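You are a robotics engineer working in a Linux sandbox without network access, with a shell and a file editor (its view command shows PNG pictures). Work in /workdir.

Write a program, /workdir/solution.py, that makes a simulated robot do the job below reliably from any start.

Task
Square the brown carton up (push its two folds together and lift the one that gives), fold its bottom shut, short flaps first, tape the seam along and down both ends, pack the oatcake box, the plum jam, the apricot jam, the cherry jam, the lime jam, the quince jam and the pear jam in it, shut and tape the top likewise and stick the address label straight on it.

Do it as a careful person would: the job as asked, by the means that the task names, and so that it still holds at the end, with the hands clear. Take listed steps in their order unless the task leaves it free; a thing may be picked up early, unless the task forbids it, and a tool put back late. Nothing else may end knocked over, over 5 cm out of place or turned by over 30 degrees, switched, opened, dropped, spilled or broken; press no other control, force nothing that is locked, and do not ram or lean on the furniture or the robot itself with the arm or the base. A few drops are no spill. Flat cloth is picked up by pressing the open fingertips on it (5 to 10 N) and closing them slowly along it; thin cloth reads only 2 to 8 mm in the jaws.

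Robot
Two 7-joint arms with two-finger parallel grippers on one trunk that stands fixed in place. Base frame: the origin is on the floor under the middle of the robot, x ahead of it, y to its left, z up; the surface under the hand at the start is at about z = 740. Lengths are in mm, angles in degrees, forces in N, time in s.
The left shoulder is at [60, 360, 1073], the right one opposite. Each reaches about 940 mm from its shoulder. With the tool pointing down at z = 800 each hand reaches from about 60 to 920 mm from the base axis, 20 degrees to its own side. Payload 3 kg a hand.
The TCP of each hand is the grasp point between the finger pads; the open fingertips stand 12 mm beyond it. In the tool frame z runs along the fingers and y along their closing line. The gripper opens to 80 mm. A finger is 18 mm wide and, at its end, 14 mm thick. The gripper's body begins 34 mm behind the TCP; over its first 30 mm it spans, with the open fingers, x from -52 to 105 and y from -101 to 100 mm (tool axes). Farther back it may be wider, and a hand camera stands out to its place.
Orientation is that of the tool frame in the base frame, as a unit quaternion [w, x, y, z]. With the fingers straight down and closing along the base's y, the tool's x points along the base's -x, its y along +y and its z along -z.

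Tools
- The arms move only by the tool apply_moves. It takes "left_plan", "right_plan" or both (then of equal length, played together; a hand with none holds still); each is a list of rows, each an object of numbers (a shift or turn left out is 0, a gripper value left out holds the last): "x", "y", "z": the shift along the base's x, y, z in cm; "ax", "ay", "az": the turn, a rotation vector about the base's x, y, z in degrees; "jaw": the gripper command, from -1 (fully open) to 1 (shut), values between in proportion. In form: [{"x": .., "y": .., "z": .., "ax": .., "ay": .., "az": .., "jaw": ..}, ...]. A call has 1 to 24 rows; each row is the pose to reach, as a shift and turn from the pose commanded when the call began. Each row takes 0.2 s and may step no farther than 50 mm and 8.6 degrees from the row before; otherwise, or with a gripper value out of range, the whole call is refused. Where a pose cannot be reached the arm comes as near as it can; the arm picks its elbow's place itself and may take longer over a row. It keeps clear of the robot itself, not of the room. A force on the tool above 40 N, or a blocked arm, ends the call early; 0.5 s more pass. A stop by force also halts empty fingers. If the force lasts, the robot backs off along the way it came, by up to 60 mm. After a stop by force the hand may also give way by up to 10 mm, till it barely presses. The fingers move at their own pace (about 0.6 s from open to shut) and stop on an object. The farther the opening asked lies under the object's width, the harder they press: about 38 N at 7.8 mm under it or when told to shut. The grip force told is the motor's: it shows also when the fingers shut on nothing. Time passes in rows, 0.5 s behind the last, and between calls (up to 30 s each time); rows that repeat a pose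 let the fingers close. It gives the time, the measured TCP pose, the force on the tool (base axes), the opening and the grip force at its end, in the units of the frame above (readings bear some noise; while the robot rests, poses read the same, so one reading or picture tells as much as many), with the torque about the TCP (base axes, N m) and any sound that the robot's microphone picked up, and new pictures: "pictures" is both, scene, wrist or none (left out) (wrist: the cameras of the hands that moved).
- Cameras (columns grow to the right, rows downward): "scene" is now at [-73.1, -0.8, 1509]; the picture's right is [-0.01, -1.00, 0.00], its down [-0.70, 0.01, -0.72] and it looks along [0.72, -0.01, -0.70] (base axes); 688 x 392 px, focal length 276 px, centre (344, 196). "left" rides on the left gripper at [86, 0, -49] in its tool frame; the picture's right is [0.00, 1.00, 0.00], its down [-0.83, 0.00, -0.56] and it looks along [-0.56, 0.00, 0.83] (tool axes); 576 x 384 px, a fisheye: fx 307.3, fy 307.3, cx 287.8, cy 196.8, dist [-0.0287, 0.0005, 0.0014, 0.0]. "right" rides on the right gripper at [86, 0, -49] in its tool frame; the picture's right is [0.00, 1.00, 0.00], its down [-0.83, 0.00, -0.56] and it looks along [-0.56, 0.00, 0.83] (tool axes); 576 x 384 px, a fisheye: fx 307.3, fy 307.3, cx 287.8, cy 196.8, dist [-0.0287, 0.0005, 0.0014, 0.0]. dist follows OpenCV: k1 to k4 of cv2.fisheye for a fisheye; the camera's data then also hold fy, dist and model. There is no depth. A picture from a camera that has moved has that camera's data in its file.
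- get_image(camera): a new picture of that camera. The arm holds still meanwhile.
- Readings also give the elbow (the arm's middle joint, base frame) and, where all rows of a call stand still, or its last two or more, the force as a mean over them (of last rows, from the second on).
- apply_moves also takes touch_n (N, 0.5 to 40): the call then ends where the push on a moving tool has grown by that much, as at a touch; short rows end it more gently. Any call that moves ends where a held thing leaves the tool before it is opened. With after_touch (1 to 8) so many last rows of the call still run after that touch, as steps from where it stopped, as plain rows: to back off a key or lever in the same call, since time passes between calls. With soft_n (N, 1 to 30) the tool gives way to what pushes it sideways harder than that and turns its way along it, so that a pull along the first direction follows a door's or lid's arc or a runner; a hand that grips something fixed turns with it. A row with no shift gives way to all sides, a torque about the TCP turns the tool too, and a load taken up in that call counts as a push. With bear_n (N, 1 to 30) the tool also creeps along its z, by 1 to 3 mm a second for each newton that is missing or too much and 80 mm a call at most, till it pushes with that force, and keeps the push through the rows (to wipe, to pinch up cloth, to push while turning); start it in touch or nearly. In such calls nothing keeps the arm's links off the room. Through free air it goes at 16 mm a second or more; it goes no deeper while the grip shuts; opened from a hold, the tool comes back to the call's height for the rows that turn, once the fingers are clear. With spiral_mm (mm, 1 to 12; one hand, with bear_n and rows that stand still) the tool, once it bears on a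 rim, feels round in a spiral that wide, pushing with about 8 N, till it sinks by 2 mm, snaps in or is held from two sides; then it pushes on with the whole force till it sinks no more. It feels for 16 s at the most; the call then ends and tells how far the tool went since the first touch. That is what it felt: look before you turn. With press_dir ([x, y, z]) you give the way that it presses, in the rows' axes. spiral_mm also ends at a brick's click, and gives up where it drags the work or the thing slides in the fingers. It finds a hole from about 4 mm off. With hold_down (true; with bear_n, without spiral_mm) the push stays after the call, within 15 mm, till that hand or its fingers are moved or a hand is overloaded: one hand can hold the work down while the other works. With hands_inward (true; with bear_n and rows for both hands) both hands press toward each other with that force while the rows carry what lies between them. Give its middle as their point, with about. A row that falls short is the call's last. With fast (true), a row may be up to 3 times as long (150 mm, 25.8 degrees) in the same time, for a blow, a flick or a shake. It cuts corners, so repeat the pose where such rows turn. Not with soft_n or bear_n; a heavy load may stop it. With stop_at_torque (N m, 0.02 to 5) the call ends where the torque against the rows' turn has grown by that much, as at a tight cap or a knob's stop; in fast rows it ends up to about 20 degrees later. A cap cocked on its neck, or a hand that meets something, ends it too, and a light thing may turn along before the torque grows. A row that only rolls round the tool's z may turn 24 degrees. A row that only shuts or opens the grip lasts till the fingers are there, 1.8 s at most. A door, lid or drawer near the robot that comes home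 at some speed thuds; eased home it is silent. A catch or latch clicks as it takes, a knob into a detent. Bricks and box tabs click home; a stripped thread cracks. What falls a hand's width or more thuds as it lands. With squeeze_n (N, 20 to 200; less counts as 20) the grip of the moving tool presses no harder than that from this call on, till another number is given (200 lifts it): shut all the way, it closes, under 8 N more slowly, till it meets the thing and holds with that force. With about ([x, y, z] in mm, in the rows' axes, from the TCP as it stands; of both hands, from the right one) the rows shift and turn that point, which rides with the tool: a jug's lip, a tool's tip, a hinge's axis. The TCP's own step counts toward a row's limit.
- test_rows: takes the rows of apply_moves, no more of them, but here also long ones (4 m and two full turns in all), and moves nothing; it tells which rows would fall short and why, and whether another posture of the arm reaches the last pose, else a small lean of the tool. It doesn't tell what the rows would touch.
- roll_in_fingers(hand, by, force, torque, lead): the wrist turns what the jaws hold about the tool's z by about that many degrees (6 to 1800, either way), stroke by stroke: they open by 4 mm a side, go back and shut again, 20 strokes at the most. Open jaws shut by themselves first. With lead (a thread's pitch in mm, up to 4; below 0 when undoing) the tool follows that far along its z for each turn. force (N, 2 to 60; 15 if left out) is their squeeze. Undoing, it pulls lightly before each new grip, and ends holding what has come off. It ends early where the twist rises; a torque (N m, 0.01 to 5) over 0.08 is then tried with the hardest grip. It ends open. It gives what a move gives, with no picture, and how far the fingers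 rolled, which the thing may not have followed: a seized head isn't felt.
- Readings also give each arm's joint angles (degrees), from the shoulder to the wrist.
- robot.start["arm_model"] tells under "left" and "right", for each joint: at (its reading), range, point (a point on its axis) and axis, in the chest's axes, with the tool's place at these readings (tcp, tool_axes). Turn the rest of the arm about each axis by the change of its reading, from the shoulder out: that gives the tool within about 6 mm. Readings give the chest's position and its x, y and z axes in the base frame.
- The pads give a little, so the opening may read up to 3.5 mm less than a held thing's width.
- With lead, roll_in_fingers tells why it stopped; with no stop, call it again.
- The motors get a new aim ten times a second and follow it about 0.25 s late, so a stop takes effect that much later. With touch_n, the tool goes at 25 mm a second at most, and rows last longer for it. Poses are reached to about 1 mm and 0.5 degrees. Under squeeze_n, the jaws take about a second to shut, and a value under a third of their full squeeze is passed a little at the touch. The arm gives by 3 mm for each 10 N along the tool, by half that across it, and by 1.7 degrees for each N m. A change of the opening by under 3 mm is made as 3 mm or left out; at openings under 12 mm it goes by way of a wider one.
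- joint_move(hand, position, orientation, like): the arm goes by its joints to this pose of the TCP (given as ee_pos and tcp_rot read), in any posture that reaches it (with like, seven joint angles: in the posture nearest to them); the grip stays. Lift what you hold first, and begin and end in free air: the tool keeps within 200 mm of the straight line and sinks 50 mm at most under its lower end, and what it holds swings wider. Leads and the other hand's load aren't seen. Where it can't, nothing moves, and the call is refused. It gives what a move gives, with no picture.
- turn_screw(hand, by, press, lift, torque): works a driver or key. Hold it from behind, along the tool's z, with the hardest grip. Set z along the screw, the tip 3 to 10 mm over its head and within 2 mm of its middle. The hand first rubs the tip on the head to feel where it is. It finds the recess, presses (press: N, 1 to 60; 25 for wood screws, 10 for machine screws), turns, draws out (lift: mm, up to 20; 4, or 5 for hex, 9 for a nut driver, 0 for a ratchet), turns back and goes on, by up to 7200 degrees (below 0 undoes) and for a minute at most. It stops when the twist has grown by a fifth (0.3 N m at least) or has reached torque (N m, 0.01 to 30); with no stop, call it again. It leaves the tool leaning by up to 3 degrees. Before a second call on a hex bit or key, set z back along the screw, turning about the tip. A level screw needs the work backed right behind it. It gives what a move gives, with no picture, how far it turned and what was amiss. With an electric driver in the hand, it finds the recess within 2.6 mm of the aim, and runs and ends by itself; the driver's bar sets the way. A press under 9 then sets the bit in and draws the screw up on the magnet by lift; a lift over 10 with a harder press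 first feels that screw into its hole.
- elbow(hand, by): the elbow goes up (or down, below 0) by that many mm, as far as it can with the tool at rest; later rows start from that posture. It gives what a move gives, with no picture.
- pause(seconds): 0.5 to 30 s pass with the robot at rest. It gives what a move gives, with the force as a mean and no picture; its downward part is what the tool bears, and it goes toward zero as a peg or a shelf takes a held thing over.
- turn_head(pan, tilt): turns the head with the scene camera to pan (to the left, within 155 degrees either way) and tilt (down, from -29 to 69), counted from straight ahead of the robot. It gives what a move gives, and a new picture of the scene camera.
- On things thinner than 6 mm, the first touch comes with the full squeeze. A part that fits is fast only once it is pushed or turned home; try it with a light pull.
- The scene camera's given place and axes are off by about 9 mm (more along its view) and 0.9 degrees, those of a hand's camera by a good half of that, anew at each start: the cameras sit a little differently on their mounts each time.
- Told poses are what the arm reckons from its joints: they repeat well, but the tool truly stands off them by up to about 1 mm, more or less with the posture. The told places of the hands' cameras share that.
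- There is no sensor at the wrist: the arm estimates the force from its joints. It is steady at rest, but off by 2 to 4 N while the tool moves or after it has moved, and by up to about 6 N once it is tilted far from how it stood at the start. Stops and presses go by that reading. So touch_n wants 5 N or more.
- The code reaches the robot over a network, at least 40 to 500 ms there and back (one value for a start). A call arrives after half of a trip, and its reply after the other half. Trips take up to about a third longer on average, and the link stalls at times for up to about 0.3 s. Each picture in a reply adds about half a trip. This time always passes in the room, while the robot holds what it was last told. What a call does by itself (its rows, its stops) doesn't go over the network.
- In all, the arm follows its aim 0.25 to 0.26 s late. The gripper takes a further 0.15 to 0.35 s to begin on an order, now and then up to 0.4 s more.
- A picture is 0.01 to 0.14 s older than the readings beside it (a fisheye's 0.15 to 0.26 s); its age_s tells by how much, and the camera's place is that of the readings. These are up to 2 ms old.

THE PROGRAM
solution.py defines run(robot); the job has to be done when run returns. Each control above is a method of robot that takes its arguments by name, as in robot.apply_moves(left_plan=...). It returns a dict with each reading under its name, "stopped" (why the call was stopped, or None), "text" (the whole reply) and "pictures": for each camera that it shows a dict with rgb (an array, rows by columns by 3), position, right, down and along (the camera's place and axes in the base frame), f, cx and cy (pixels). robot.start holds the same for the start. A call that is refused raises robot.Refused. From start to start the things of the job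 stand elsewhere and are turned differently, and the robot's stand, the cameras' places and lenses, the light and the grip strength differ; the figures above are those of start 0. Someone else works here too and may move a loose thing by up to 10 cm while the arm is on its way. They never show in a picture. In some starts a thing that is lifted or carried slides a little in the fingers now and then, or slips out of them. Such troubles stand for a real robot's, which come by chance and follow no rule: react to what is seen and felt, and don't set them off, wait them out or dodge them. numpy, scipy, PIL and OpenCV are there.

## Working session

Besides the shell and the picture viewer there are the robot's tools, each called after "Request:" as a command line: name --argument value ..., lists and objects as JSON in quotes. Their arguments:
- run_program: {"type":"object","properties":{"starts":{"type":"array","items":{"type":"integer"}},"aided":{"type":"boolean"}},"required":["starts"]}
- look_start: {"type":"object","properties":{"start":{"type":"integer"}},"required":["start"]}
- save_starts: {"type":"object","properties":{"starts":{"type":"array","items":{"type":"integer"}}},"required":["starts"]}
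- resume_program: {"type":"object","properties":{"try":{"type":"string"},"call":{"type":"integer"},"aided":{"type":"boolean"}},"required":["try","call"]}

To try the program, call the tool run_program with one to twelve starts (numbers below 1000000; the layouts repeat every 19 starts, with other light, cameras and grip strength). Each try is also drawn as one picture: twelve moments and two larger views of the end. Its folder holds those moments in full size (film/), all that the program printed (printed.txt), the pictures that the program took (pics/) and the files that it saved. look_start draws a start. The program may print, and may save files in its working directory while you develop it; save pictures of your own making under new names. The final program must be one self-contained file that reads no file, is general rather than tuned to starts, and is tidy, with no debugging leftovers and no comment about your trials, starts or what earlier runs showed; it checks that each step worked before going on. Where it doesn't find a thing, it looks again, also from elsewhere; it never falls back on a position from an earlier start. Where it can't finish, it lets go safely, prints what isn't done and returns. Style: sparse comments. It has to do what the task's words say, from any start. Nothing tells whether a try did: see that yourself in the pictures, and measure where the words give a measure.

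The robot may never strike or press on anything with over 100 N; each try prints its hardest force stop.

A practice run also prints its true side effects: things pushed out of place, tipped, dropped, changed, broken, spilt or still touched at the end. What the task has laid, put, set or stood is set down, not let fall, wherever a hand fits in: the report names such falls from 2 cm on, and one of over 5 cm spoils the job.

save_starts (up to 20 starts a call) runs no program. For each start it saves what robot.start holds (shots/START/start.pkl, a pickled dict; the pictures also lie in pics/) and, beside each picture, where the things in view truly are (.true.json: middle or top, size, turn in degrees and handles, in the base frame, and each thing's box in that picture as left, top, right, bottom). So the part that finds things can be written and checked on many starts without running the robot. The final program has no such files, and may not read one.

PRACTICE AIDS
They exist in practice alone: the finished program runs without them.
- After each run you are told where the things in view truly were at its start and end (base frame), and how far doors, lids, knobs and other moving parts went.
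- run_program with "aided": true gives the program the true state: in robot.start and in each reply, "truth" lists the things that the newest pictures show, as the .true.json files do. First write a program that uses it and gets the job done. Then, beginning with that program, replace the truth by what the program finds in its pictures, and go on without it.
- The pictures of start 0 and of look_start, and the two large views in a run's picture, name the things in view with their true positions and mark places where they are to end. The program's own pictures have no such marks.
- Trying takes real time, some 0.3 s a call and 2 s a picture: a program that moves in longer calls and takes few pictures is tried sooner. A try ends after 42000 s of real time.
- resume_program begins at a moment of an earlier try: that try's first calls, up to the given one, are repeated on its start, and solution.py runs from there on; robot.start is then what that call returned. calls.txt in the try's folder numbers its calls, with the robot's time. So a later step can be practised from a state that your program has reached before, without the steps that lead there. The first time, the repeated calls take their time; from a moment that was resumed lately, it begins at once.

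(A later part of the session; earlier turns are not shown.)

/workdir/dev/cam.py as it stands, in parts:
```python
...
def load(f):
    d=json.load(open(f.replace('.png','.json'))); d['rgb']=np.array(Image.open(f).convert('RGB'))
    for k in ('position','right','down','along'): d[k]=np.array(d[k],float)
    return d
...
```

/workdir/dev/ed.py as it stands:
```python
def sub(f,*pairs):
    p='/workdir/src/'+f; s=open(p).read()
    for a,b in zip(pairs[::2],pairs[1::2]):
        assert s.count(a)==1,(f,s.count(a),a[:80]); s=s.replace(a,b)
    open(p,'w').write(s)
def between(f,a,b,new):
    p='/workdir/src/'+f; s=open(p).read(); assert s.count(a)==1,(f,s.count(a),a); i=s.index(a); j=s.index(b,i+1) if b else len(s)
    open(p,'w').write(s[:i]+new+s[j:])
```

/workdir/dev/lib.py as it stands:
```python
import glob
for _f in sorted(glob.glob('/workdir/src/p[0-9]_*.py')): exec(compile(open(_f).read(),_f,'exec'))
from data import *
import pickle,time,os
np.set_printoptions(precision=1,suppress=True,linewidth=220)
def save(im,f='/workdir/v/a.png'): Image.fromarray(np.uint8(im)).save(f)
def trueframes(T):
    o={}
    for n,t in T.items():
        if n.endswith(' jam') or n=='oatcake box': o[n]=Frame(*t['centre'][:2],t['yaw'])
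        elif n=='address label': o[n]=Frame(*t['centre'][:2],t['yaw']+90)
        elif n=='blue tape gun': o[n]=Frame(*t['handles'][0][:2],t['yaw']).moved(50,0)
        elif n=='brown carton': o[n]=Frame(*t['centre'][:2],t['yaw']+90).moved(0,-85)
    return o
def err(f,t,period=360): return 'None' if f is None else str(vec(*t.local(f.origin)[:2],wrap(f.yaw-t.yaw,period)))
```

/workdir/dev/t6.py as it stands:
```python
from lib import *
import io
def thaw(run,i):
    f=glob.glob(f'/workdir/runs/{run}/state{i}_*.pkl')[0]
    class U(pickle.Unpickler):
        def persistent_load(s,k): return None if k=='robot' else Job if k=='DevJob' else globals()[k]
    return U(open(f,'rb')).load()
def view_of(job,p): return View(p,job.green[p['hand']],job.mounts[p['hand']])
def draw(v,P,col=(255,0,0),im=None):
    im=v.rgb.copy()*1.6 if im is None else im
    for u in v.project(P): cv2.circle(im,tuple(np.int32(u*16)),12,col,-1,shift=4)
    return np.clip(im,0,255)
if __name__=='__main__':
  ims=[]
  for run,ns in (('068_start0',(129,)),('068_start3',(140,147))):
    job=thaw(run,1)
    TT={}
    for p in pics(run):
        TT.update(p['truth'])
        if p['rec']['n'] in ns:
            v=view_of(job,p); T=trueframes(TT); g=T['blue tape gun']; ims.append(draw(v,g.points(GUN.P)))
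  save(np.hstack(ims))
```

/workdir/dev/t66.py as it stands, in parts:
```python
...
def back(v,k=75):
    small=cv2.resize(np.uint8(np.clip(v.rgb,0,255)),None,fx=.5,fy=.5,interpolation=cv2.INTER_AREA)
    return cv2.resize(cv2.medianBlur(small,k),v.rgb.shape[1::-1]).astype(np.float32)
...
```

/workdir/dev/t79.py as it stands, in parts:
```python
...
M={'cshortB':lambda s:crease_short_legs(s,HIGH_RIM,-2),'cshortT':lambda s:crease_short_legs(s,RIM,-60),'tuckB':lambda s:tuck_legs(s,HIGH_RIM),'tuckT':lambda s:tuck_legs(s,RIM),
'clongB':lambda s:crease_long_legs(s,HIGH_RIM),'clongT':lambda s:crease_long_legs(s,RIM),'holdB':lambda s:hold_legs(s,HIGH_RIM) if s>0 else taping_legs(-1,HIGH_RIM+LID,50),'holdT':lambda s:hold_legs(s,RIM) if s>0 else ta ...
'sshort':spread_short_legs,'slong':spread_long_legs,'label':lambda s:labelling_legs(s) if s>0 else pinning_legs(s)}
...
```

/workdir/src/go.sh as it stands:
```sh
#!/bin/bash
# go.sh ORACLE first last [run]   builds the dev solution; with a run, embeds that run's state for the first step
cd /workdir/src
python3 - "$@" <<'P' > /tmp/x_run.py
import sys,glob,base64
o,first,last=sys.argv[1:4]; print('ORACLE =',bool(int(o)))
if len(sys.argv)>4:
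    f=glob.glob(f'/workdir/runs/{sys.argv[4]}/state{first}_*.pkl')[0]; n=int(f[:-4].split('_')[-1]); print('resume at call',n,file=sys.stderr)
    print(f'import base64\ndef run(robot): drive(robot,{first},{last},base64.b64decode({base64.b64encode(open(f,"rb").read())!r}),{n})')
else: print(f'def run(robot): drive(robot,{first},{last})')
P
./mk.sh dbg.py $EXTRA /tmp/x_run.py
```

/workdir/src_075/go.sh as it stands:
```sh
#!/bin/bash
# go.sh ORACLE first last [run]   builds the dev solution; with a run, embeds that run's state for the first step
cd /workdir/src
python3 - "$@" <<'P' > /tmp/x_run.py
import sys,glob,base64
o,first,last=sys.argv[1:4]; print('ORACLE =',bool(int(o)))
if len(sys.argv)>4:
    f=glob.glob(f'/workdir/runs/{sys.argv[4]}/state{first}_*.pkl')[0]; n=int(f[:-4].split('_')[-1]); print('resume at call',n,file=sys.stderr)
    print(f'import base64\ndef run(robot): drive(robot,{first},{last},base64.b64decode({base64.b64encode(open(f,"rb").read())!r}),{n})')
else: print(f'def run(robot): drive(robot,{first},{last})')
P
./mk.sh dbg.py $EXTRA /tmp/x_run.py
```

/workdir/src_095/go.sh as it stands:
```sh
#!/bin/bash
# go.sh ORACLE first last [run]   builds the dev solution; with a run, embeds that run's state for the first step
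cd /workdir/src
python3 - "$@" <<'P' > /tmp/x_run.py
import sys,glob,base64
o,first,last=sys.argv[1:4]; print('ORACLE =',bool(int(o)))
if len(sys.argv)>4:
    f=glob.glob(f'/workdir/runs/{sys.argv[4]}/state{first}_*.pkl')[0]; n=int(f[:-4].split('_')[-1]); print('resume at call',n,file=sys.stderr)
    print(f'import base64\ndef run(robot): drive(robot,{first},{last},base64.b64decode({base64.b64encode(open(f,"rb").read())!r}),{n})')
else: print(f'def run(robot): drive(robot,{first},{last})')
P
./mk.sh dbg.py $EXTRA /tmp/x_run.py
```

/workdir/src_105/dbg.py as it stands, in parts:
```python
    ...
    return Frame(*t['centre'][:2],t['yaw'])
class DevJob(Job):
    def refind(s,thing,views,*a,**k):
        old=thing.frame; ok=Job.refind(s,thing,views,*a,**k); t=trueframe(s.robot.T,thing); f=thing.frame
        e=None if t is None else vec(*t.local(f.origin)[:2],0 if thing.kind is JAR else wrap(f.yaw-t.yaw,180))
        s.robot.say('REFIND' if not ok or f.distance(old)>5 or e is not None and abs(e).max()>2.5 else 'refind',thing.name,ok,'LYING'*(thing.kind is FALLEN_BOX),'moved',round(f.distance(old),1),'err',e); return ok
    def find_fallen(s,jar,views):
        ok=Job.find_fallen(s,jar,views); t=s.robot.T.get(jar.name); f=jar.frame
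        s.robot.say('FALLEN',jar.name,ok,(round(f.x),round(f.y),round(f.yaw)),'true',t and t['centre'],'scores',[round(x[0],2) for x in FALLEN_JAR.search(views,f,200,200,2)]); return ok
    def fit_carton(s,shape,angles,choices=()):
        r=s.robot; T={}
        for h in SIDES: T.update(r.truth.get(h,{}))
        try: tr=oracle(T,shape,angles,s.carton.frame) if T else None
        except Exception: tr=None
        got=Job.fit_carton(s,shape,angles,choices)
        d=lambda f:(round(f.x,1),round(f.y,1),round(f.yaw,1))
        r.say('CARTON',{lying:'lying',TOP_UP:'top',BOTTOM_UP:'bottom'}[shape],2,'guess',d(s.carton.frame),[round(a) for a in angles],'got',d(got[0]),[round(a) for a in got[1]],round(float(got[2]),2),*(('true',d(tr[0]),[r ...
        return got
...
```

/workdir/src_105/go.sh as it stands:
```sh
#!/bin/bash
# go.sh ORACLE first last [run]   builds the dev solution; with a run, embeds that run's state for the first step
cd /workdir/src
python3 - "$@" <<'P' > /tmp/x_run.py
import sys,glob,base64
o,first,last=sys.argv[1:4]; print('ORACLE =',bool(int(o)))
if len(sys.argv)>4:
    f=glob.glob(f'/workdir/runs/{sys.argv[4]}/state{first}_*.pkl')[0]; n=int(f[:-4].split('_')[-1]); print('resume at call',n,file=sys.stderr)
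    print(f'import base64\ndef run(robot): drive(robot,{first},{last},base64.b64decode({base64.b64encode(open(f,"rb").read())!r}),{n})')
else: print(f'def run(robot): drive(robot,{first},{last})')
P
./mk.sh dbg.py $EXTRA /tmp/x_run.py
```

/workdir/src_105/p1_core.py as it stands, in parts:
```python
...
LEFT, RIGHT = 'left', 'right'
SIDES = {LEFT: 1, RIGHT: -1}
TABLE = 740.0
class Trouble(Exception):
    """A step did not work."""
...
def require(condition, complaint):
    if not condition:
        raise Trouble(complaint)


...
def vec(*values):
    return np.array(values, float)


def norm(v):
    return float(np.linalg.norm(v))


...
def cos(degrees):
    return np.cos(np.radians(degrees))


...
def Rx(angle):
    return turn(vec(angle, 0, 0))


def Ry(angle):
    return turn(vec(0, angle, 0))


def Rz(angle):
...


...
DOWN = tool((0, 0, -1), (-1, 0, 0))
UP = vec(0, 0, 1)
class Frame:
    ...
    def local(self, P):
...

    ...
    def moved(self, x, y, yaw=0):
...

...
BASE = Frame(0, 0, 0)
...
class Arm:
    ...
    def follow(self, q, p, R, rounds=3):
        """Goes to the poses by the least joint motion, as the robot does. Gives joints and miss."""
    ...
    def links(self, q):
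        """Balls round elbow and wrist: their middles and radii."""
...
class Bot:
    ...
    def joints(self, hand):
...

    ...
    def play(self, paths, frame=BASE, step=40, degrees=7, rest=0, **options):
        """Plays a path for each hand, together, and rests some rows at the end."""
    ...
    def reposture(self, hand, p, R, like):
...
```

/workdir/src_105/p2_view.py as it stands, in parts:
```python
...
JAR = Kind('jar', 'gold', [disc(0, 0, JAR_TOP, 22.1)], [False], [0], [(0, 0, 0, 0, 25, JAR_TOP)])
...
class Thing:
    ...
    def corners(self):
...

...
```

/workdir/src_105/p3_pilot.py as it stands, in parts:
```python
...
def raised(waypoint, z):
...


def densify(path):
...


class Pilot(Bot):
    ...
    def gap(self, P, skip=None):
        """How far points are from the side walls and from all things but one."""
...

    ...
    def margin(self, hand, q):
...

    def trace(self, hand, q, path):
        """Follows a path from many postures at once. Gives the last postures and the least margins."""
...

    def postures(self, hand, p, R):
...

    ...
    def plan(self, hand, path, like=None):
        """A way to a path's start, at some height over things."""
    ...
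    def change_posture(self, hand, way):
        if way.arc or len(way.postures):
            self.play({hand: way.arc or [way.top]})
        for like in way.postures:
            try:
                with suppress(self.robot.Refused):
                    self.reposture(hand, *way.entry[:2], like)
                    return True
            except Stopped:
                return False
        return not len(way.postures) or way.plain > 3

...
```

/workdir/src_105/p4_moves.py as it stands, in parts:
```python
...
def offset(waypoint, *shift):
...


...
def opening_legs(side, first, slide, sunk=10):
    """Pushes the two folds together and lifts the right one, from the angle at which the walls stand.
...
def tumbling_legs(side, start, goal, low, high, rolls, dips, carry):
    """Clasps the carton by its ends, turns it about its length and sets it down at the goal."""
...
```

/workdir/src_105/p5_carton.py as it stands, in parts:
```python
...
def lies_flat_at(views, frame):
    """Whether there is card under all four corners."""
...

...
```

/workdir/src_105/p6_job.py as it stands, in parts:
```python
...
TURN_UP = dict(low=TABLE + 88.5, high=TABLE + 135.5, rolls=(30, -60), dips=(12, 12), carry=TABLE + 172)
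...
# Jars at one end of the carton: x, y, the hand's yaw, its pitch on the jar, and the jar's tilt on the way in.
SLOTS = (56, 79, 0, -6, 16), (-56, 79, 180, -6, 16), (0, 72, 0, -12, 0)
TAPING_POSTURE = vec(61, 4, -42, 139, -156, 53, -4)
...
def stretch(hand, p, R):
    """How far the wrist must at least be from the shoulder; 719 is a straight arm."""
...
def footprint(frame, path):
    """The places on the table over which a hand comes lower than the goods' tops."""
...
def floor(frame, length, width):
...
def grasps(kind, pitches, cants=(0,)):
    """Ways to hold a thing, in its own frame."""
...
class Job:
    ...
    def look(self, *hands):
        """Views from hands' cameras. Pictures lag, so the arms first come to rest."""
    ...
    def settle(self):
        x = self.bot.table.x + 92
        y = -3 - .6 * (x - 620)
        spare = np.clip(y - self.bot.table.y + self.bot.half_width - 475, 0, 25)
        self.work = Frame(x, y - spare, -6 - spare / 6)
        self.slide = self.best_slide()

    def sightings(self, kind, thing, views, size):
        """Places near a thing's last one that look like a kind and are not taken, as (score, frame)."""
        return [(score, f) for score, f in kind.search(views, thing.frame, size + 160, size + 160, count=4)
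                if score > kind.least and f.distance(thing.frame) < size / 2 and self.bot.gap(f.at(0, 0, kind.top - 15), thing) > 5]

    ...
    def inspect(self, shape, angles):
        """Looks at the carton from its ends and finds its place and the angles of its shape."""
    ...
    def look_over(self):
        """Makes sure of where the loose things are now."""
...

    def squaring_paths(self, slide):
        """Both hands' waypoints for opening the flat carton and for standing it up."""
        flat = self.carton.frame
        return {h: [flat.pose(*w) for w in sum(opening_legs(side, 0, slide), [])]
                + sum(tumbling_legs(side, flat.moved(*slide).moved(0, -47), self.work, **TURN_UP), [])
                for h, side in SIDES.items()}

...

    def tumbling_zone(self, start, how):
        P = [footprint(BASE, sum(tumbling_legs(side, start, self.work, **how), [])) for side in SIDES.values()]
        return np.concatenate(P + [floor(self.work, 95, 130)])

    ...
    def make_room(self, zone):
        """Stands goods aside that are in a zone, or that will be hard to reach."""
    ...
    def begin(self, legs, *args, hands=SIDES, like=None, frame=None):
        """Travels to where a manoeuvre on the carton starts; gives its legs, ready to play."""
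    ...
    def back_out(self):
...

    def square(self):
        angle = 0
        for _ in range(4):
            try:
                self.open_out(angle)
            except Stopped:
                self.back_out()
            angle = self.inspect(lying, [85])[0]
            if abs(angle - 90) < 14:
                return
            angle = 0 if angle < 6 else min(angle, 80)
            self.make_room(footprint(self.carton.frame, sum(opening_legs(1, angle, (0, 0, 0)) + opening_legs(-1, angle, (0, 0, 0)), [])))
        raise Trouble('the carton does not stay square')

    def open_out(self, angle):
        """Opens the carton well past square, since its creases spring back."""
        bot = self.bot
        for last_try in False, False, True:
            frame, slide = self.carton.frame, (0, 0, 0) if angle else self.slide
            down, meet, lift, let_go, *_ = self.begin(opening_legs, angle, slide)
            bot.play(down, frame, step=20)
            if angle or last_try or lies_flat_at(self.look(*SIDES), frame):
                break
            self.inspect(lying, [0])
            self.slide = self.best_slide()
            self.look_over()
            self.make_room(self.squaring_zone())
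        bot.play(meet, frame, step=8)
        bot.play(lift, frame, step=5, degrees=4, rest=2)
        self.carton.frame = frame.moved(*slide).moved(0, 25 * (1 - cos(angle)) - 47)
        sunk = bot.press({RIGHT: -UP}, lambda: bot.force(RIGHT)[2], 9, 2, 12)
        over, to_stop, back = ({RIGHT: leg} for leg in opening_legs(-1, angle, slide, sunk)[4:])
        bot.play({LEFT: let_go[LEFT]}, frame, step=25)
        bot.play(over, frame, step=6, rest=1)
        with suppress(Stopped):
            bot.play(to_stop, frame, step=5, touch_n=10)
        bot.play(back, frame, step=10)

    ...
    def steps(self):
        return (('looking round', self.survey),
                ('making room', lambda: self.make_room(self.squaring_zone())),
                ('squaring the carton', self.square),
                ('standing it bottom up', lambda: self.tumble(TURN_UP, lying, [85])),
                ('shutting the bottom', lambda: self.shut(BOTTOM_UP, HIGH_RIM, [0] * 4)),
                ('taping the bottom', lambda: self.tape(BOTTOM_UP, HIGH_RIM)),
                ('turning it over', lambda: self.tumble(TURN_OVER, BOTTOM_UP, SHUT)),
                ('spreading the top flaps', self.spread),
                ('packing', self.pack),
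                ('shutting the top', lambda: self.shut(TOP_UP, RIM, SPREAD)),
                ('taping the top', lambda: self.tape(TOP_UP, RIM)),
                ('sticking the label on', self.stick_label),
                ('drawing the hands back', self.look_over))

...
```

```bash
cd /workdir; python3 dev/lg.py 106_start72 'CARTON top|FAIL|THINGS|REFIND|STEP' | cut -c1-260; python3 dev/lg.py 106_start72 285 312 | cut -c1-200; ls runs/106_start72/*.pkl
```

```text
0 STEP 0 looking round wall 0
20 THINGS [('oatca', 784, 422, -22), ('label', 942, 283, 13), ('tape ', 866, -353, 8), ('flat ', 716, 22, 13), ('quinc', 675, -335, 0), ('lime ', 651, -225, 0), ('plum ', 661, 293, 0), ('apric', 664, 400, 0), ('cherr', 782, 303, 0), ('pear ', 737, -227, 0)] ta
20 STEP 1 making room wall 28
94 STEP 2 squaring the carton wall 138
116 STEP 3 standing it bottom up wall 186
129 STEP 4 shutting the bottom wall 220
170 STEP 5 taping the bottom wall 299
222 STEP 6 turning it over wall 452
234 STEP 7 spreading the top flaps wall 482
239 CARTON top 2 guess (677.0, -62.2, -10.2) [0, 0, 0, 0] got (678.3, -63.3, -10.2) [0, 0, 0, 0] 0.76 true (678.0, -62.5, -10.4) [0, 0, 0, 1] [89.9]
247 CARTON top 2 guess (678.3, -63.3, -10.2) [-58, -58, 0, 0] got (678.5, -62.5, -10.2) [-58, -56, 0, 0] 0.73 true (678.0, -62.0, -9.9) [-58, -57, 0, 1] [89.9]
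255 CARTON top 2 guess (678.5, -62.5, -10.2) [-58, -58, -18, -18] got (678.4, -60.5, -13.0) [-60, -56, -16, -16] 0.68 true (678.5, -59.5, -13.1) [-58, -57, -18, -17] [89.9]
255 STEP 8 packing wall 516
310 FAIL pack:1812><genexpr>:1812>handle:1462><lambda>:1812>stow:1826>put:1402>travel:787>require:31 Trouble('no safe way for the arm')
285 apply stow:1828>travel:792>play:237 l[735 184 1030]F[0 0 -1]w80 r[635 -309 1034]F[0 2 -1]w80 
286 apply pick:1368>travel:792>play:237 l[664 401 846]F[0 0 0]w80 r[635 -309 1034]F[0 2 1]w80 
287 pause pick:1371>look:1234>rest:257 l[664 400 846]F[0 0 0]w80 r[635 -309 1034]F[0 2 1]w80 
288 get_i fetch:1560>pick:1371>look:1235  
288 refind apricot jam True  moved 0.3 err [-0.6  0.1  0. ]
289 apply pick:1378>take:1385>play:237 l[665 400 830]F[1 1 1]w80 r[635 -309 1034]F[0 1 0]w80 
290 apply take:1386>feel:277>play:237 l[665 399 800]F[0 1 1]w80 r[635 -309 1034]F[0 1 0]w80 
291 apply take:1386>grip:271>play:237 l[665 400 800]F[0 1 1]w50 r[635 -309 1034]F[0 1 0]w80 
292 apply take:1395>shift:267>play:237 l[665 400 890]F[1 2 -2]w50 r[635 -309 1034]F[1 1 0]w80 
293 apply travel:790>glide:803>play:237 l[665 400 948]F[1 1 -2]w50 r[635 -309 1034]F[-1 1 0]w80 
294 apply put:1402>travel:792>play:237 l[660 201 988]F[1 2 -1]w50 r[635 -309 1034]F[0 2 2]w80 
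295 apply put:1402>travel:792>play:237 l[656 15 1004]F[-1 -1 -4]w50 r[635 -309 1034]F[1 1 -1]w80 
296 apply stow:1826>put:1404>play:237 l[656 15 884]F[-1 0 -2]w50 r[635 -309 1034]F[2 2 -1]w80 
297 apply put:1405>feel:277>play:237 l[656 15 814]F[0 1 0]w50 r[635 -309 1034]F[2 2 -1]w80 
298 apply let_go:1414>grip:271>play:237 l[657 15 815]F[1 1 2]w57 r[635 -309 1034]F[2 2 -1]w80 
299 apply let_go:1417>shift:267>play:237 l[656 16 845]F[2 0 -1]w56 r[635 -309 1034]F[2 3 -1]w80 
300 apply let_go:1418>shift:267>play:237 l[656 16 1010]F[1 1 -1]w56 r[635 -309 1034]F[1 1 -1]w80 
301 apply stow:1828>travel:792>play:237 l[699 106 1021]F[1 0 -1]w80 r[635 -309 1034]F[1 1 0]w80 
302 apply stow:1828>travel:792>play:237 l[735 184 1030]F[0 0 -2]w80 r[635 -309 1034]F[1 2 -1]w80 
303 apply pick:1368>travel:792>play:237 l[728 323 846]F[0 1 -2]w80 r[635 -309 1034]F[2 0 0]w80 
304 pause pick:1371>look:1234>rest:257 l[728 323 846]F[0 1 -2]w80 r[635 -309 1034]F[2 0 0]w80 
305 get_i fetch:1560>pick:1371>look:1235  
305 refind cherry jam True  moved 0.7 err [0.2 0.7 0. ]
306 apply pick:1378>take:1385>play:237 l[728 323 832]F[0 1 0]w80 r[635 -309 1034]F[2 1 0]w80 
307 apply take:1386>feel:277>play:237 l[727 323 800]F[0 1 1]w80 r[635 -309 1034]F[1 1 -1]w80 
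308 apply take:1386>grip:271>play:237 l[727 323 801]F[0 0 0]w49 r[635 -309 1034]F[1 1 -1]w80 
309 apply take:1395>shift:267>play:237 l[727 323 890]F[1 0 -3]w49 r[635 -309 1034]F[-1 2 0]w80 
310 apply draw_back:796>travel:792>play:237 l[559 300 1080]F[0 0 -2]w49 r[635 -309 1034]F[2 1 -1]w80 
310 FAIL pack:1812><genexpr>:1812>handle:1462><lambda>:1812>stow:1826>put:1402>travel:787>require:31 Trouble('no safe way for the arm')
311 get_i   
312 get_i   
runs/106_start72/state1_20.pkl
runs/106_start72/state2_94.pkl
runs/106_start72/state3_116.pkl
runs/106_start72/state4_129.pkl
runs/106_start72/state5_170.pkl
runs/106_start72/state6_222.pkl
runs/106_start72/state7_234.pkl
runs/106_start72/state8_255.pkl
```

```bash
cd /workdir/dev; cat > t81.py <<'P'
from t6 import *
run='106_start72'
job=thaw(run,8); bot=job.bot
rs={r['n']:r for r in log(run) if 'right_ee_pos' in r}
for t in job.goods[:4]: bot.things.remove(t)
hand=LEFT; side=1; frame=job.carton.frame
x,y,yaw,pitch,tilt=SLOTS[2]
g=grasps(JAR,[pitch])[0]; thing=job.goods[3]
bot.load[hand]=(thing.corners()-g[0])@g[1]
lean = Rx(side * 10) @ Rz(yaw) @ Ry(-tilt)
foot = vec(x, side * y, TABLE + 8 + 25 * norm(lean[2, :2]))
pose = foot + lean @ UP * (g[0][2] - TABLE), lean @ Ry(-pitch) @ DOWN
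over=offset(pose,0,-17.5,190)
path=[frame.pose(*w) for w in (over,pose,over)]
print([round(stretch(hand,*p[:2])) for p in path], path[1])
for n in 309,310:
    bot.state=rs[n]; bot.aim={h:bot.pose(h) for h in SIDES}
    w=bot.plan(hand,path); print(n,hand,bot.joints(hand),round(w.margin,1),round(w.plain,1),len(w.arc),len(w.postures))
Q=bot.postures(hand,*path[0][:2]); M=bot.trace(hand,Q,densify(path))[1]; print(len(Q), np.sort(M)[::-1][:8]); q=Q[M.argmax()][None]
for i,wp in enumerate(densify(path)):
        q,miss=bot.arms[hand].follow(q,*wp[:2]); P,radii=bot.arms[hand].links(q)
        print(i,wp[0],q[0],miss.round(1),bot.margin(hand,q).round(1))
P
python3 t81.py; cat t79.py; python3 t79.py 2>&1 | tail -30
```

```text
[717, 696, 717] (array([692.3,  -0.7, 812.4]), array([[-1. ,  0.2, -0.2],
       [ 0.2,  1. ,  0.2],
       [ 0.2,  0.2, -1. ]]))
309 left [ -6.4  40.1  12.6  85.8 -10.   67.3  -0.9] -31.0 -31.0 0 0
310 left [ -8.9  -8.2  15.1 126.3   2.4  61.6   4.9] -27.5 -27.5 0 0
109 [17.2 17.2 17.2 17.2 17.2 17.2 17.1 17.1]
0 [ 688.3  -17.7 1002.4] [35.1 57.3 -6.4 37.7 -0.3 99.7 18.9] [0.] [17.2]
1 [689.3 -13.5 954.9] [35.3 55.  -6.4 48.9 -0.3 90.8 19. ] [0.] [50.6]
2 [690.3  -9.2 907.4] [35.2 56.1 -6.4 54.  -0.3 84.7 19. ] [0.] [65.9]
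3 [691.3  -5.  859.9] [35.  58.7 -6.3 56.3 -0.2 79.7 19.1] [0.] [73.]
4 [692.3  -0.7 812.4] [34.6 62.5 -6.2 56.5 -0.1 75.7 19. ] [0.] [42.7]
5 [691.3  -5.  859.9] [35.  58.7 -6.3 56.3 -0.2 79.7 19.1] [0.] [73.]
6 [690.3  -9.2 907.4] [35.2 56.1 -6.4 54.  -0.3 84.7 19. ] [0.] [65.9]
7 [689.3 -13.5 954.9] [35.3 55.  -6.4 48.8 -0.3 90.9 19. ] [0.] [50.5]
8 [ 688.3  -17.7 1002.4] [35.1 57.2 -6.4 38.  -0.3 99.5 18.9] [0.2] [18.1]
from t6 import *
M={'cshortB':lambda s:crease_short_legs(s,HIGH_RIM,-2),'cshortT':lambda s:crease_short_legs(s,RIM,-60),'tuckB':lambda s:tuck_legs(s,HIGH_RIM),'tuckT':lambda s:tuck_legs(s,RIM),
'clongB':lambda s:crease_long_legs(s,HIGH_RIM),'clongT':lambda s:crease_long_legs(s,RIM),'holdB':lambda s:hold_legs(s,HIGH_RIM) if s>0 else taping_legs(-1,HIGH_RIM+LID,50),'holdT':lambda s:hold_legs(s,RIM) if s>0 else taping_legs(-1,RIM+LID,50),
'sshort':spread_short_legs,'slong':spread_long_legs,'label':lambda s:labelling_legs(s) if s>0 else pinning_legs(s)}
for name,legs in M.items():
    print('%8s'%name,[[round(max(stretch(h,*f.pose(*w)[:2]) for w in sum(legs(s),[]))) for h,s in SIDES.items()] for f in (Frame(672,-59,-10.2),Frame(682,-67,-13),Frame(682,-67,-7),Frame(682,-30,-6),Frame(682,-30,-9),Frame(617,-1,-6))])
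for name,how in ('up',TURN_UP),('over',TURN_OVER):
    print('%8s'%name,[[round(max(stretch(h,*w[:2]) for w in sum(tumbling_legs(s,f,f,**how),[]))) for h,s in SIDES.items()] for f in (Frame(672,-59,-10.2),Frame(682,-67,-13),Frame(682,-67,-7),Frame(682,-30,-6),Frame(682,-30,-9),Frame(617,-1,-6))])
 cshortB [[647, 545], [670, 543], [644, 567], [633, 574], [645, 562], [569, 520]]
 cshortT [[613, 519], [637, 519], [615, 536], [599, 547], [610, 539], [530, 494]]
   tuckB [[606, 537], [633, 533], [599, 563], [589, 569], [605, 554], [522, 508]]
   tuckT [[620, 552], [646, 549], [614, 577], [603, 583], [619, 569], [538, 524]]
  clongB [[566, 659], [583, 659], [575, 676], [556, 687], [560, 679], [485, 634]]
  clongT [[566, 652], [582, 653], [575, 667], [556, 679], [560, 672], [485, 627]]
   holdB [[698, 702], [711, 715], [710, 687], [690, 710], [692, 725], [631, 695]]
   holdT [[674, 714], [685, 728], [689, 700], [668, 723], [666, 737], [598, 708]]
  sshort [[632, 550], [650, 552], [637, 564], [621, 576], [627, 570], [553, 527]]
   slong [[687, 494], [705, 497], [693, 505], [676, 519], [682, 515], [604, 471]]
   label [[652, 569], [672, 571], [656, 584], [640, 596], [648, 590], [569, 545]]
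      up [[653, 531], [681, 525], [644, 559], [635, 563], [654, 546], [572, 501]]
    over [[619, 503], [646, 498], [611, 529], [602, 534], [619, 519], [539, 475]]
```

```bash
cd /workdir/dev; cat > e.py <<'P'
from ed import *
sub('p6_job.py', "(0, 72, 0, -12, 0)", "(0, 72, 180, -12, 0)")
between('p6_job.py', "    def square(self):", "    def open_out(self, angle):", '''    def square(self, angle=0):
        for _ in range(4):
            try:
                self.open_out(angle)
            except Stopped:
                self.back_out()
            angle = self.inspect(lying, [85])[0]
            if abs(angle - 90) < 14:
                return
            angle = 0 if angle < 6 else min(angle, 80)
            self.make_room(footprint(self.carton.frame, sum(opening_legs(1, angle, (0, 0, 0)) + opening_legs(-1, angle, (0, 0, 0)), [])))
        raise Trouble('the carton does not stay square')

''') if 0 else None
P
cat ed.py; cat fake.py | head -80; cat fakejob.py
```

```text
def sub(f,*pairs):
    p='/workdir/src/'+f; s=open(p).read()
    for a,b in zip(pairs[::2],pairs[1::2]):
        assert s.count(a)==1,(f,s.count(a),a[:80]); s=s.replace(a,b)
    open(p,'w').write(s)
def between(f,a,b,new):
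    p='/workdir/src/'+f; s=open(p).read(); assert s.count(a)==1,(f,s.count(a),a); i=s.index(a); j=s.index(b,i+1) if b else len(s)
    open(p,'w').write(s[:i]+new+s[j:])
# offline kinematic dry run of the whole job on a saved layout
from lib import *
import sys,traceback
class Refused(Exception): pass
class FakeRobot:
    Refused=Refused
    def __init__(s,n):
        s.start=pickle.load(open(f'/workdir/shots/{n}/start.pkl','rb')); s.st={k:v for k,v in s.start.items() if k!='pictures'}
        ch=vec(*s.start['chest position']); s.arms={h:Arm(s.start['arm_model'][h],ch) for h in SIDES}
        s.q={h:vec(*s.st[h+'_joint angles'])[None] for h in SIDES}; s.aim={}
        for h in SIDES:
            w,x,y,z=s.st[h+'_tcp_rot']; s.aim[h]=vec(*s.st[h+'_ee_pos']),Rotation.from_quat([x,y,z,w]).as_matrix()
        s.t=0; s.n=0; s.job=None; s.minw={h:0 for h in SIDES}; s.warn=[]
    def out(s,text=''):
        for h in SIDES:
            p,R=s.aim[h]; x,y,z,w=Rotation.from_matrix(R).as_quat()
            s.st[h+'_ee_pos']=list(p); s.st[h+'_tcp_rot']=[w,x,y,z]; s.st[h+'_joint angles']=list(s.q[h][0])
        s.st['left_contact_force']=[0,15,9]; s.st['right_contact_force']=[0,-15,0]
        s.n+=1; return {**s.st,'text':text,'stopped':None,'pictures':{}}
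    def where(s): return '>'.join(f'{x.name}:{x.lineno}' for x in traceback.extract_stack() if ('p6_' in x.filename or x.name=='travel' and 'p3_' in x.filename) and x.name not in('<lambda>','<genexpr>','handle','errand','begin'))
    def apply_moves(s,left_plan=None,right_plan=None,**o):
        text=''; plans={h:p for h,p in ((LEFT,left_plan),(RIGHT,right_plan)) if p}; base=dict(s.aim); n=len(next(iter(plans.values()))); assert 1<=n<=24
        for i in range(n):
            for h,plan in plans.items():
                r=plan[i]; p=base[h][0]+10*vec(r['x'],r['y'],r['z']); R=turn(vec(r['ax'],r['ay'],r['az']))@base[h][1]
                assert norm(p-s.aim[h][0])<50.01 and norm(rotvec(R@s.aim[h][1].T))<8.61,'row too long'
                s.q[h],miss=s.arms[h].follow(s.q[h],p,R,4); s.aim[h]=p,R
                if miss[0]>8: s.warn.append(f'miss {miss[0]:.0f} {h} {s.where()}')
                m=s.job.bot.margin(h,s.q[h])[0]
                if m<0: s.warn.append(f'links {m:.0f} {why(s.job.bot,h,s.q[h][0],None)[0]} {h} {s.where()}')
                s.st[h+'_gripper_width']=max(40*(1-r['jaw']),s.minw[h] if r['jaw']>.99 else 0)
            P={h:s.aim[h][0]+hand_points(s.st[h+'_gripper_width'])@s.aim[h][1].T for h in SIDES}
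            d=np.linalg.norm(P[LEFT][:,None]-P[RIGHT],axis=2).min()
            if d<12: s.warn.append(f'hands {d:.0f} {s.where()}')
            for h in plans:
                for t in s.job.bot.things:
                    if t is not s.job.carton and t is not s.target and t.gap(P[h]).min()<3: s.warn.append(f'near {t.name} {t.gap(P[h]).min():.0f} {h} {s.where()}')
        s.t+=.2*n+.8; return s.out(text)
    def joint_move(s,hand,position,orientation,like):
        w,x,y,z=orientation; s.aim[hand]=vec(*position),Rotation.from_quat([x,y,z,w]).as_matrix()
        s.q[hand],_=s.arms[hand].follow(vec(*like)[None],*s.aim[hand],10); s.t+=5; s.jm=getattr(s,'jm',0)+1; return s.out()
    def elbow(s,hand,by): s.warn.append('elbow '+s.where()); return s.out()
    def pause(s,seconds): s.t+=seconds; return s.out()
    target=None
def layout(n):
    T={}
    for f in glob.glob(f'/workdir/shots/{n}/pics/*.true.json'):
        for t in json.load(open(f))['things']: T[t['name']]=t
    return T
exec(open('/workdir/dev/fakejob.py').read())
def dry(n,last=99):
    r=FakeRobot(n); job=FakeJob(r); r.job=job; job.n=n; res=[]
    for i,(name,step) in enumerate(job.steps()):
        if i>last: break
        t=time.time()
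        try: step()
        except Exception as e:
            res.append(f"FAIL {name} {'>'.join(f'{x.name}:{x.lineno}' for x in traceback.extract_tb(e.__traceback__)[1:])} {e}"); break
    seen={}
    for w in [w for w in r.warn if not(w.startswith('hands') and int(w.split()[1])>=5)]: seen.setdefault(' '.join(x for x in w.split() if not x.lstrip('-').isdigit()),w)
    return f"{n}: t={r.t:.0f} calls={r.n} jm={getattr(r,'jm',0)} moved={getattr(job,'puts',0)} "+'\n    '.join(res+list(seen.values())[:8])
if __name__=='__main__':
    from multiprocessing import Pool
    ns=list(map(int,sys.argv[1:])) or range(19)
    with Pool(min(len(ns),os.cpu_count())) as p:
        for o in p.imap(dry,ns): print(o,flush=True)
import lib
def _req(c,m):
    if not c and any(k in m for k in ('safe way','out of reach','no place','no room')): raise Trouble(m)
lib.require=_req; lib.lies_flat_at=lambda *a:True; lib.tape_gaps=lambda *a:0; lib.LABEL.fit=lambda *a:None
class FakeJob(Job):
    carton=None
    def look(s,*hands): s.robot.t+=1; return [None]*len(hands)
    def survey(s):
        b=s.bot; T={}
        for m in [int(x) for x in os.listdir('/workdir/shots') if int(x)%19==s.n]: T.update(layout(m))
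        F=trueframes(T)
        for k,d in (('left wall',-120),('back wall',85)):
            if 'brown carton '+k in T: W=T['brown carton '+k]; F['brown carton']=Frame(*W['centre'][:2],wrap(bearing(W['axis'])-180)).moved(0,d)
        G={3:(861,-356,-1),7:(879,-380,-7),11:(946,-294,22),13:(835,-279,13),14:(856,-295,4)}.get(s.n,(834,-371+(100 if s.n in(4,8) else 0),10))
        F['blue tape gun']=Frame(*G).moved(-43,-17)
        b.table,b.half_width=find_table([View(p,table_colour(p),np.zeros(6)) for p in s.robot.start['pictures'].values()])
        for x,y,z,yaw,pitch in SURVEY: b.travel({h:[(vec(x,k*y,z),Rz(k*yaw)@Ry(pitch)@DOWN,80)] for h,k in SIDES.items()},b.table)
        s.box,s.label,s.gun,s.carton=(Thing(k,F[n]) for k,n in((BOX,'oatcake box'),(LABEL,'address label'),(GUN,'blue tape gun'),(FLAT,'brown carton')))
        s.label.frame=s.label.frame.moved(0,0,wrap(s.label.frame.yaw,180)-s.label.frame.yaw); s.carton.frame=Frame(s.carton.frame.x,s.carton.frame.y,wrap(s.carton.frame.yaw))
        jars=[]
        for n in JAMS: t=Thing(JAR,Frame(F[n+' jam'].x,F[n+' jam'].y,0)); t.name=n+' jam'; jars.append(t)
        b.things=[s.box,s.label,s.gun,s.carton]+jars; s.goods=[s.box]+jars; s.settle()
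    def refind(s,thing,*a,**k):
        if thing.kind is LABEL and s.bot.opening[LEFT]==0: return False
        s.robot.target=thing
        for h in SIDES: s.robot.minw[h]={JAR:49,BOX:39,GUN:22,FALLEN_BOX:59}.get(thing.kind,0)
        return True
    def look_over(s): s.bot.travel({h:[(vec(40,k*310,1050),DOWN,80)] for h,k in SIDES.items()},s.bot.table)
    def fit_carton(s,shape,angles,choices=()): return s.carton.frame,angles,1
    def find_stuck_label(s): s.inspect(TOP_UP,SHUT); return s.carton.frame.moved(44,30,90 if s.n%2 else -90)
    def put_on_table(s,*a,**k): s.puts=getattr(s,'puts',0)+1; return Job.put_on_table(s,*a,**k)
def why(b,hand,q,skip):
    P,r=b.arms[hand].links(q[None]); o={'slack%d'%np.minimum(q-b.arms[hand].low,b.arms[hand].high-q).argmin():3*b.arms[hand].slack(q[None])[0],'trunk':np.hypot(P[0,:,0],P[0,:,1]).min()-190,'table':(P[0,:,2]-TABLE-r).min(),'wall':((b.half_width+15-abs(b.table.local(P)[0,:,1]))-r).min()}
    for t in [t for t in b.things if t is not skip]: g=t.gap(P)[0]-r; o[t.name+str(g.argmin())]=g.min()
    k=min(o,key=o.get); return k,round(o[k])
def explain(b,hand,path,skip=None):
    m,_,top,entry,_,Q=b.plan(hand,path,None); onward=densify([entry]+path); Q=b.postures(hand,*entry[:2]); o=f'{hand} plan {m:.0f} from {b.aim[hand][0]} q {b.joints(hand)} entry {entry[0]} room {b.room_along(hand,[top]+swing(hand,top,entry)):.0f} n={len(Q)}'
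    if len(Q):
        M=b.trace(hand,Q,onward)[1]; q=Q[M.argmax()]; o+=f' best {M.max():.0f} {q}'; w=[]
        for i,x in enumerate(onward): q,miss=b.arms[hand].follow(q[None],*x[:2]); q=q[0]; w.append((why(b,hand,q,skip)[::-1],i,round(miss[0])))
        o+=f' {min(w)} of {len(onward)} miss {max(x[2] for x in w)}'
    return o
_travel=Pilot.travel
def travel(b,paths,frame=BASE,like=None,detour=False,skip=None):
    try: return _travel(b,paths,frame,like,detour)
    except Trouble as e:
        raise Trouble(str(e)+''.join('\n      '+explain(b,h,[frame.pose(*w) for w in p],skip) for h,p in paths.items()))
Pilot.travel=travel
_choose=Job.choose
def choose(s,hand,options,thing):
    c=_choose(s,hand,options,thing)
    if c is None and len(options)<=4:
        for f,g in options[:2]:
            p,R,o=f.pose(*g)
            s.robot.warn.insert(0,f"CHOOSE {thing.name} room{s.bot.room_along(hand,[(p+UP*z,R) for z in (0,20,50,100)],opening=o,skip=thing):.0f} stretch{norm(p-210*R[:,2]-SHOULDERS[hand]):.0f} "+explain(s.bot,hand,[f.pose(*offset(g,0,0,z)) for z in (45,0,45)]))
    return c
FakeJob.choose=choose
if os.environ.get('V'):
  _t2=Pilot.travel
  def travel2(b,paths,frame=BASE,like=None,detour=False):
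    for h,p in paths.items():
        w=b.plan(h,[frame.pose(*x) for x in p],like)
        if w.arc or len(w.postures):
            import lib; A=lib.AMPLE; lib.AMPLE=-999; m0=b.plan(h,[frame.pose(*x) for x in p],None).margin; lib.AMPLE=A
            print(h[0],'arc' if w.arc else 'JM ',b.robot.where()[-40:],'%.0f->%.0f'%(m0,w.margin),b.joints(h).round(),w.postures[0].round() if len(w.postures) else len(w.arc))
    return _t2(b,paths,frame,like,detour)
  Pilot.travel=travel2

def plot(job,P=None,f='/workdir/v/a.png'):
    xs,ys=np.arange(1200,200,-2),np.arange(760,-660,-2); G=np.dstack([*np.meshgrid(xs,ys,indexing='ij'),np.full((len(xs),len(ys)),TABLE)])
    im=np.full(G.shape,255,np.uint8); L=job.bot.table.local(G); im[(L[...,0]>0)&(abs(L[...,1])<job.bot.half_width)]=(200,230,200)
    for t in job.bot.things: im[t.gap(G)<=0]={JAR:(200,150,0),BOX:(255,255,0),GUN:(0,0,255),LABEL:(0,0,0),FLAT:(170,120,80)}[t.kind]
    for h in SIDES: im[abs(np.linalg.norm((G-SHOULDERS[h])[...,:2],axis=2)-760)<1.5]=(0,150,0)
    for p in [] if P is None else P: cv2.circle(im,(int((760-p[1])/2),int((1200-p[0])/2)),1,(255,0,0),-1)
    return im
```

```bash
cd /workdir/dev; cat > e.py <<'P'
from ed import *
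sub('p6_job.py', "(0, 72, 0, -12, 0)", "(0, 72, 180, -12, 0)",
"        self.slide = self.best_slide()\n\n    def sightings", "\n    def sightings",
"""            self.back_out()
            self.inspect(shape, angles)
        else:
""", """            self.back_out()
            found = self.inspect(shape, angles)
            if shape is lying:
                self.square(found[0])
        else:
""",
"                ('making room', lambda: self.make_room(self.squaring_zone())),\n", "")
between('p6_job.py', "    def squaring_paths(self, slide):", "    def tumbling_zone(", '''    def squared(self, angle, slide):
        """Where the carton will lie when it has been opened from an angle."""
        return self.carton.frame.moved(*slide).moved(0, 25 * (1 - cos(angle)) - 47)

    def squaring_paths(self, angle, slide):
        """Both hands' waypoints for opening the carton and for standing it up."""
        return {h: [self.carton.frame.pose(*w) for w in sum(opening_legs(side, angle, slide), [])]
                + sum(tumbling_legs(side, self.squared(angle, slide), self.work, **TURN_UP), [])
                for h, side in SIDES.items()}

    def best_slide(self, angle):
        """How the carton should slide while it is opened, so that the hands reach it and keep off the tools."""
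        def cost(slide):
            paths = self.squaring_paths(angle, slide)
            P = footprint(BASE, paths[LEFT] + paths[RIGHT])
            from_edge = self.bot.table.local(self.squared(angle, slide).origin)[0]
            wrists = self.bot.table.local(np.array([p - 295 * R[:, 2] for p, R, _ in paths[LEFT] + paths[RIGHT]]))
            return (max([695] + [stretch(h, *w[:2]) for h in SIDES for w in paths[h]]) + norm(slide) / 100
                    + max(0, abs(wrists[:, 1]).max() + 15 - self.bot.half_width)
                    + max(0, 20 - min(thing.gap(P).min() for thing in (self.gun, self.label))) + max(0, 115 - from_edge))

        if angle > 30 or cost((0, 0, 0)) < 698:
            return 0, 0, 0
        return min(product((0, -35, -70), (30, 0, -30, -60, -90, -120), vec(0, -.5, -1) * self.carton.frame.yaw), key=cost)

    def squaring_zone(self, angle, slide):
        P = [footprint(BASE, path) for path in self.squaring_paths(angle, slide).values()]
        return np.concatenate(P + [floor(self.carton.frame, 136, 130 + 85 * cos(angle)), floor(self.work, 95, 130),
                                   floor(self.squared(angle, slide), 136, 130)])

''')
between('p6_job.py', "    def square(self):", "        bot.play(meet, frame, step=8)\n", '''    def square(self, angle=0):
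        """Opens the carton, from the angle at which its walls stand, till it stays square."""
        for left in 4, 3, 2, 1, 0:
            if abs(angle - 90) < 14:
                return
            require(left, 'the carton does not stay square')
            try:
                self.open_out(0 if angle < 6 else min(angle, 80))
            except Stopped:
                self.back_out()
            angle = self.inspect(lying, [85])[0]

    def open_out(self, angle):
        """Opens the carton well past square, since its creases spring back."""
        bot = self.bot
        for last_try in False, False, True:
            frame, slide = self.carton.frame, self.best_slide(angle)
            self.make_room(self.squaring_zone(angle, slide))
            down, meet, lift, let_go, *_ = self.begin(opening_legs, angle, slide)
            bot.play(down, frame, step=20)
            if angle or last_try or lies_flat_at(self.look(*SIDES), frame):
                break
            self.inspect(lying, [0])
            self.look_over()
''')
sub('p6_job.py', "frame.moved(*slide).moved(0, 25 * (1 - cos(angle)) - 47)\n        sunk", "self.squared(angle, slide)\n        sunk")
sub('p3_pilot.py', '''        if way.arc or len(way.postures):
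            self.play({hand: way.arc or [way.top]})
        for like in way.postures:
            try:
                with suppress(self.robot.Refused):
                    self.reposture(hand, *way.entry[:2], like)
''', '''        """A move by the joints may sink, so after an arc the hand first rises."""
        goal = raised(way.entry, min(way.entry[0][2] + 80, 1100)) if way.arc else way.entry
        if way.arc or len(way.postures):
            self.play({hand: way.arc + [goal] * bool(len(way.postures)) if way.arc else [way.top]})
        for like in way.postures:
            try:
                with suppress(self.robot.Refused):
                    self.reposture(hand, *goal[:2], like)
''')
sub('dbg.py', "class DevJob(Job):\n", """class DevJob(Job):
    def steps(s):
        a=Job.steps(s); return a[:1]+(('making room',lambda:s.make_room(s.squaring_zone(0,s.best_slide(0)))),)+a[1:]
""")
P
python3 e.py; cd ../src; ./go.sh 0 0 99; cd ../dev; time OMP_NUM_THREADS=1 python3 fake.py 2>&1 | cut -c1-220
```

```text
0: t=1099 calls=396 jm=8 moved=6 
1: t=1066 calls=386 jm=4 moved=6 near oatcake box 3 left square:482>open_out:492>make_room:378>stand_aside:369>pick:209>take:217
2: t=1138 calls=416 jm=9 moved=8 
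3: t=1087 calls=392 jm=6 moved=6 
4: t=1110 calls=399 jm=9 moved=6 
5: t=15 calls=5 jm=1 moved=0 FAIL looking round survey:17>travel:47 no safe way for the arm
      left plan 33 from [ 367.2  512.1 1040. ] q [-42.3 -34.2  12.  155.   16.   62.6  60.6] entry [ 367.2  512.1 1040. ] room 303 n=44 best 56 [-32.6 -33.6   2.6 155.3  10.3  61.4  65.4] ((56, 'slack3'), 0, 0) of 2 miss
      right plan -1434 from [ 560. -300. 1080.] q [ 19.7  -8.  -12.4 126.3  -2.   61.6   8.3] entry [ 683.8  206.6 1040. ] room 42 n=0
6: t=1066 calls=388 jm=5 moved=6 
7: t=1133 calls=411 jm=5 moved=8 
8: t=1201 calls=425 jm=18 moved=7 CHOOSE oatcake box room-11 stretch664 left plan 28 from [ 656.9  222.4 1033.8] q [ -5.3  13.6  15.8 107.5  12.   59.9 -96.1] entry [715. 450. 842.] room 26 n=61 best 95 [ -36.4   42.1   
    CHOOSE oatcake box room-11 stretch664 left plan 28 from [ 656.9  222.4 1033.8] q [ -5.3  13.6  15.8 107.5  12.   59.9 -96.1] entry [715. 450. 842.] room 26 n=113 best 142 [ -3.4  36.6  -4.9 101.3   4.3  42.3 -16.5] (
9: t=1125 calls=400 jm=11 moved=6 
10: t=1113 calls=397 jm=7 moved=6 
11: t=1183 calls=437 jm=7 moved=9 
12: t=1097 calls=394 jm=8 moved=6 
13: t=1155 calls=419 jm=12 moved=7 
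14: t=1076 calls=393 jm=8 moved=6 
15: t=1136 calls=411 jm=11 moved=7 
16: t=1087 calls=390 jm=4 moved=6 
17: t=1077 calls=389 jm=5 moved=6 
18: t=1138 calls=412 jm=12 moved=7 
real	3m45.011s
user	7m21.203s
sys	0m1.059s
```

```bash
cd /workdir/src; ./go.sh 0 3 4 106_start68
```

```text
resume at call 115
```

Request:
resume_program --try "106_start68" --call 132 --aided true

```text
start 68: the program ran to its end; ended at 410 s after 54 calls; force stops 0; side effects: none; picture: runs/107_start68/film.png
truly, at the start (base frame, mm): oatcake box middle [666.0, 417.0, 770.0], turned -14.0 degrees; brown carton inside top [665.0, 195.0, 828.0], turned -93.0 degrees; plum jam middle [776.0, 540.0, 772.0], turned 118.0 degrees; apricot jam middle [664.0, 530.0, 772.0], turned -15.0 degrees; cherry jam middle [787.0, 362.0, 772.0], turned 86.0 degrees; lime jam middle [650.0, -210.0, 772.0], turned -99.0 degrees; quince jam middle [644.0, -322.0, 772.0], turned -120.0 degrees; pear jam middle [732.0, -204.0, 772.0], turned -72.0 degrees; address label middle [931.0, 382.0, 815.0], turned -84.0 degrees; brown carton back bottom flap middle [607.0, 28.0, 752.0], turned to 0.0 degrees (shut 90.0, open 0.0); brown carton back wall middle [700.0, 23.0, 752.0], turned to 178.0 degrees (shut 90.0, open 0.0); brown carton back top flap middle [794.0, 18.0, 752.0], turned to 0.0 degrees (shut 90.0, open 0.0); brown carton left bottom flap middle [622.0, 232.0, 749.0], turned to 0.0 degrees (shut 90.0, open 0.0); brown carton front bottom flap middle [616.0, 197.0, 742.0], turned to 0.0 degrees (shut 90.0, open 0.0); brown carton left wall middle [711.0, 227.0, 749.0], turned to 2.0 degrees (shut 90.0, open 0.0); brown carton front top flap middle [803.0, 187.0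, 742.0], turned to 0.0 degrees (shut 90.0, open 0.0)
truly, at the end (base frame, mm): brown carton middle [705.0, -80.0, 742.0], turned -88.0 degrees; oatcake box middle [798.0, 458.0, 770.0], turned 0.0 degrees; plum jam middle [776.0, 540.0, 772.0], turned 118.0 degrees; apricot jam middle [664.0, 530.0, 772.0], turned -15.0 degrees; cherry jam middle [641.0, 410.0, 772.0], turned 85.0 degrees; lime jam middle [627.0, -431.0, 772.0], turned -39.0 degrees; quince jam middle [759.0, -384.0, 772.0], turned -120.0 degrees; pear jam middle [794.0, -240.0, 772.0], turned -72.0 degrees; address label middle [931.0, 382.0, 815.0], turned -84.0 degrees; brown carton left wall middle [701.0, 26.0, 828.0], turned to 79.0 degrees (shut 90.0, open 0.0); brown carton left top flap middle [791.0, 29.0, 828.0], turned to 0.0 degrees (shut 90.0, open 0.0); brown carton left bottom flap middle [612.0, 21.0, 827.0], turned to 0.9 degrees (shut 90.0, open 0.0); brown carton back wall middle [707.0, -112.0, 912.0], turned to 101.0 degrees (shut 90.0, open 0.0); brown carton back top flap middle [800.0, -109.0, 912.0], turned to -0.1 degrees (shut 90.0, open 0.0); brown carton back bottom flap middle [613.0, -116.0, 913.0], turned to -0.2 degrees (shut 90.0, open 0.0); brown carton right bottom flap middle [621.0, -221.0, 827.0], turned to 0.4 degrees (shut 90.0, open 0.0)
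truly, parts that move: brown carton back bottom flap turns from 90 (shut) to 0 (open) degrees: 0 at the start, -0.2 to 0 on the way, -0.2 at the end; brown carton back wall turns from 90 (shut) to 0 (open) degrees: 178 at the start, 45 to 178 on the way, 101 at the end; brown carton back top flap turns from 90 (shut) to 0 (open) degrees: 0 at the start, -0.1 to 0 on the way, -0.1 at the end; brown carton left bottom flap turns from 90 (shut) to 0 (open) degrees: 0 at the start, -0.5 to 0.9 on the way, 0.9 at the end; brown carton front bottom flap turns from 90 (shut) to 0 (open) degrees: 0 at the start, -0.1 to 1.4 on the way, -0 at the end; brown carton left wall turns from 90 (shut) to 0 (open) degrees: 2 at the start, 2 to 135 on the way, 79 at the end; brown carton front top flap turns from 90 (shut) to 0 (open) degrees: 0 at the start, 0 to 0.7 on the way, 0.6 at the end; brown carton left top flap turns from 90 (shut) to 0 (open) degrees: 0 at the start, 0 to 0 on the way, 0 at the end
FAIL 3 standing it bottom up 167 <lambda>:1897>tumble:1687>begin:1628>travel:787>require:31 Trouble('no safe way for the arm')
```

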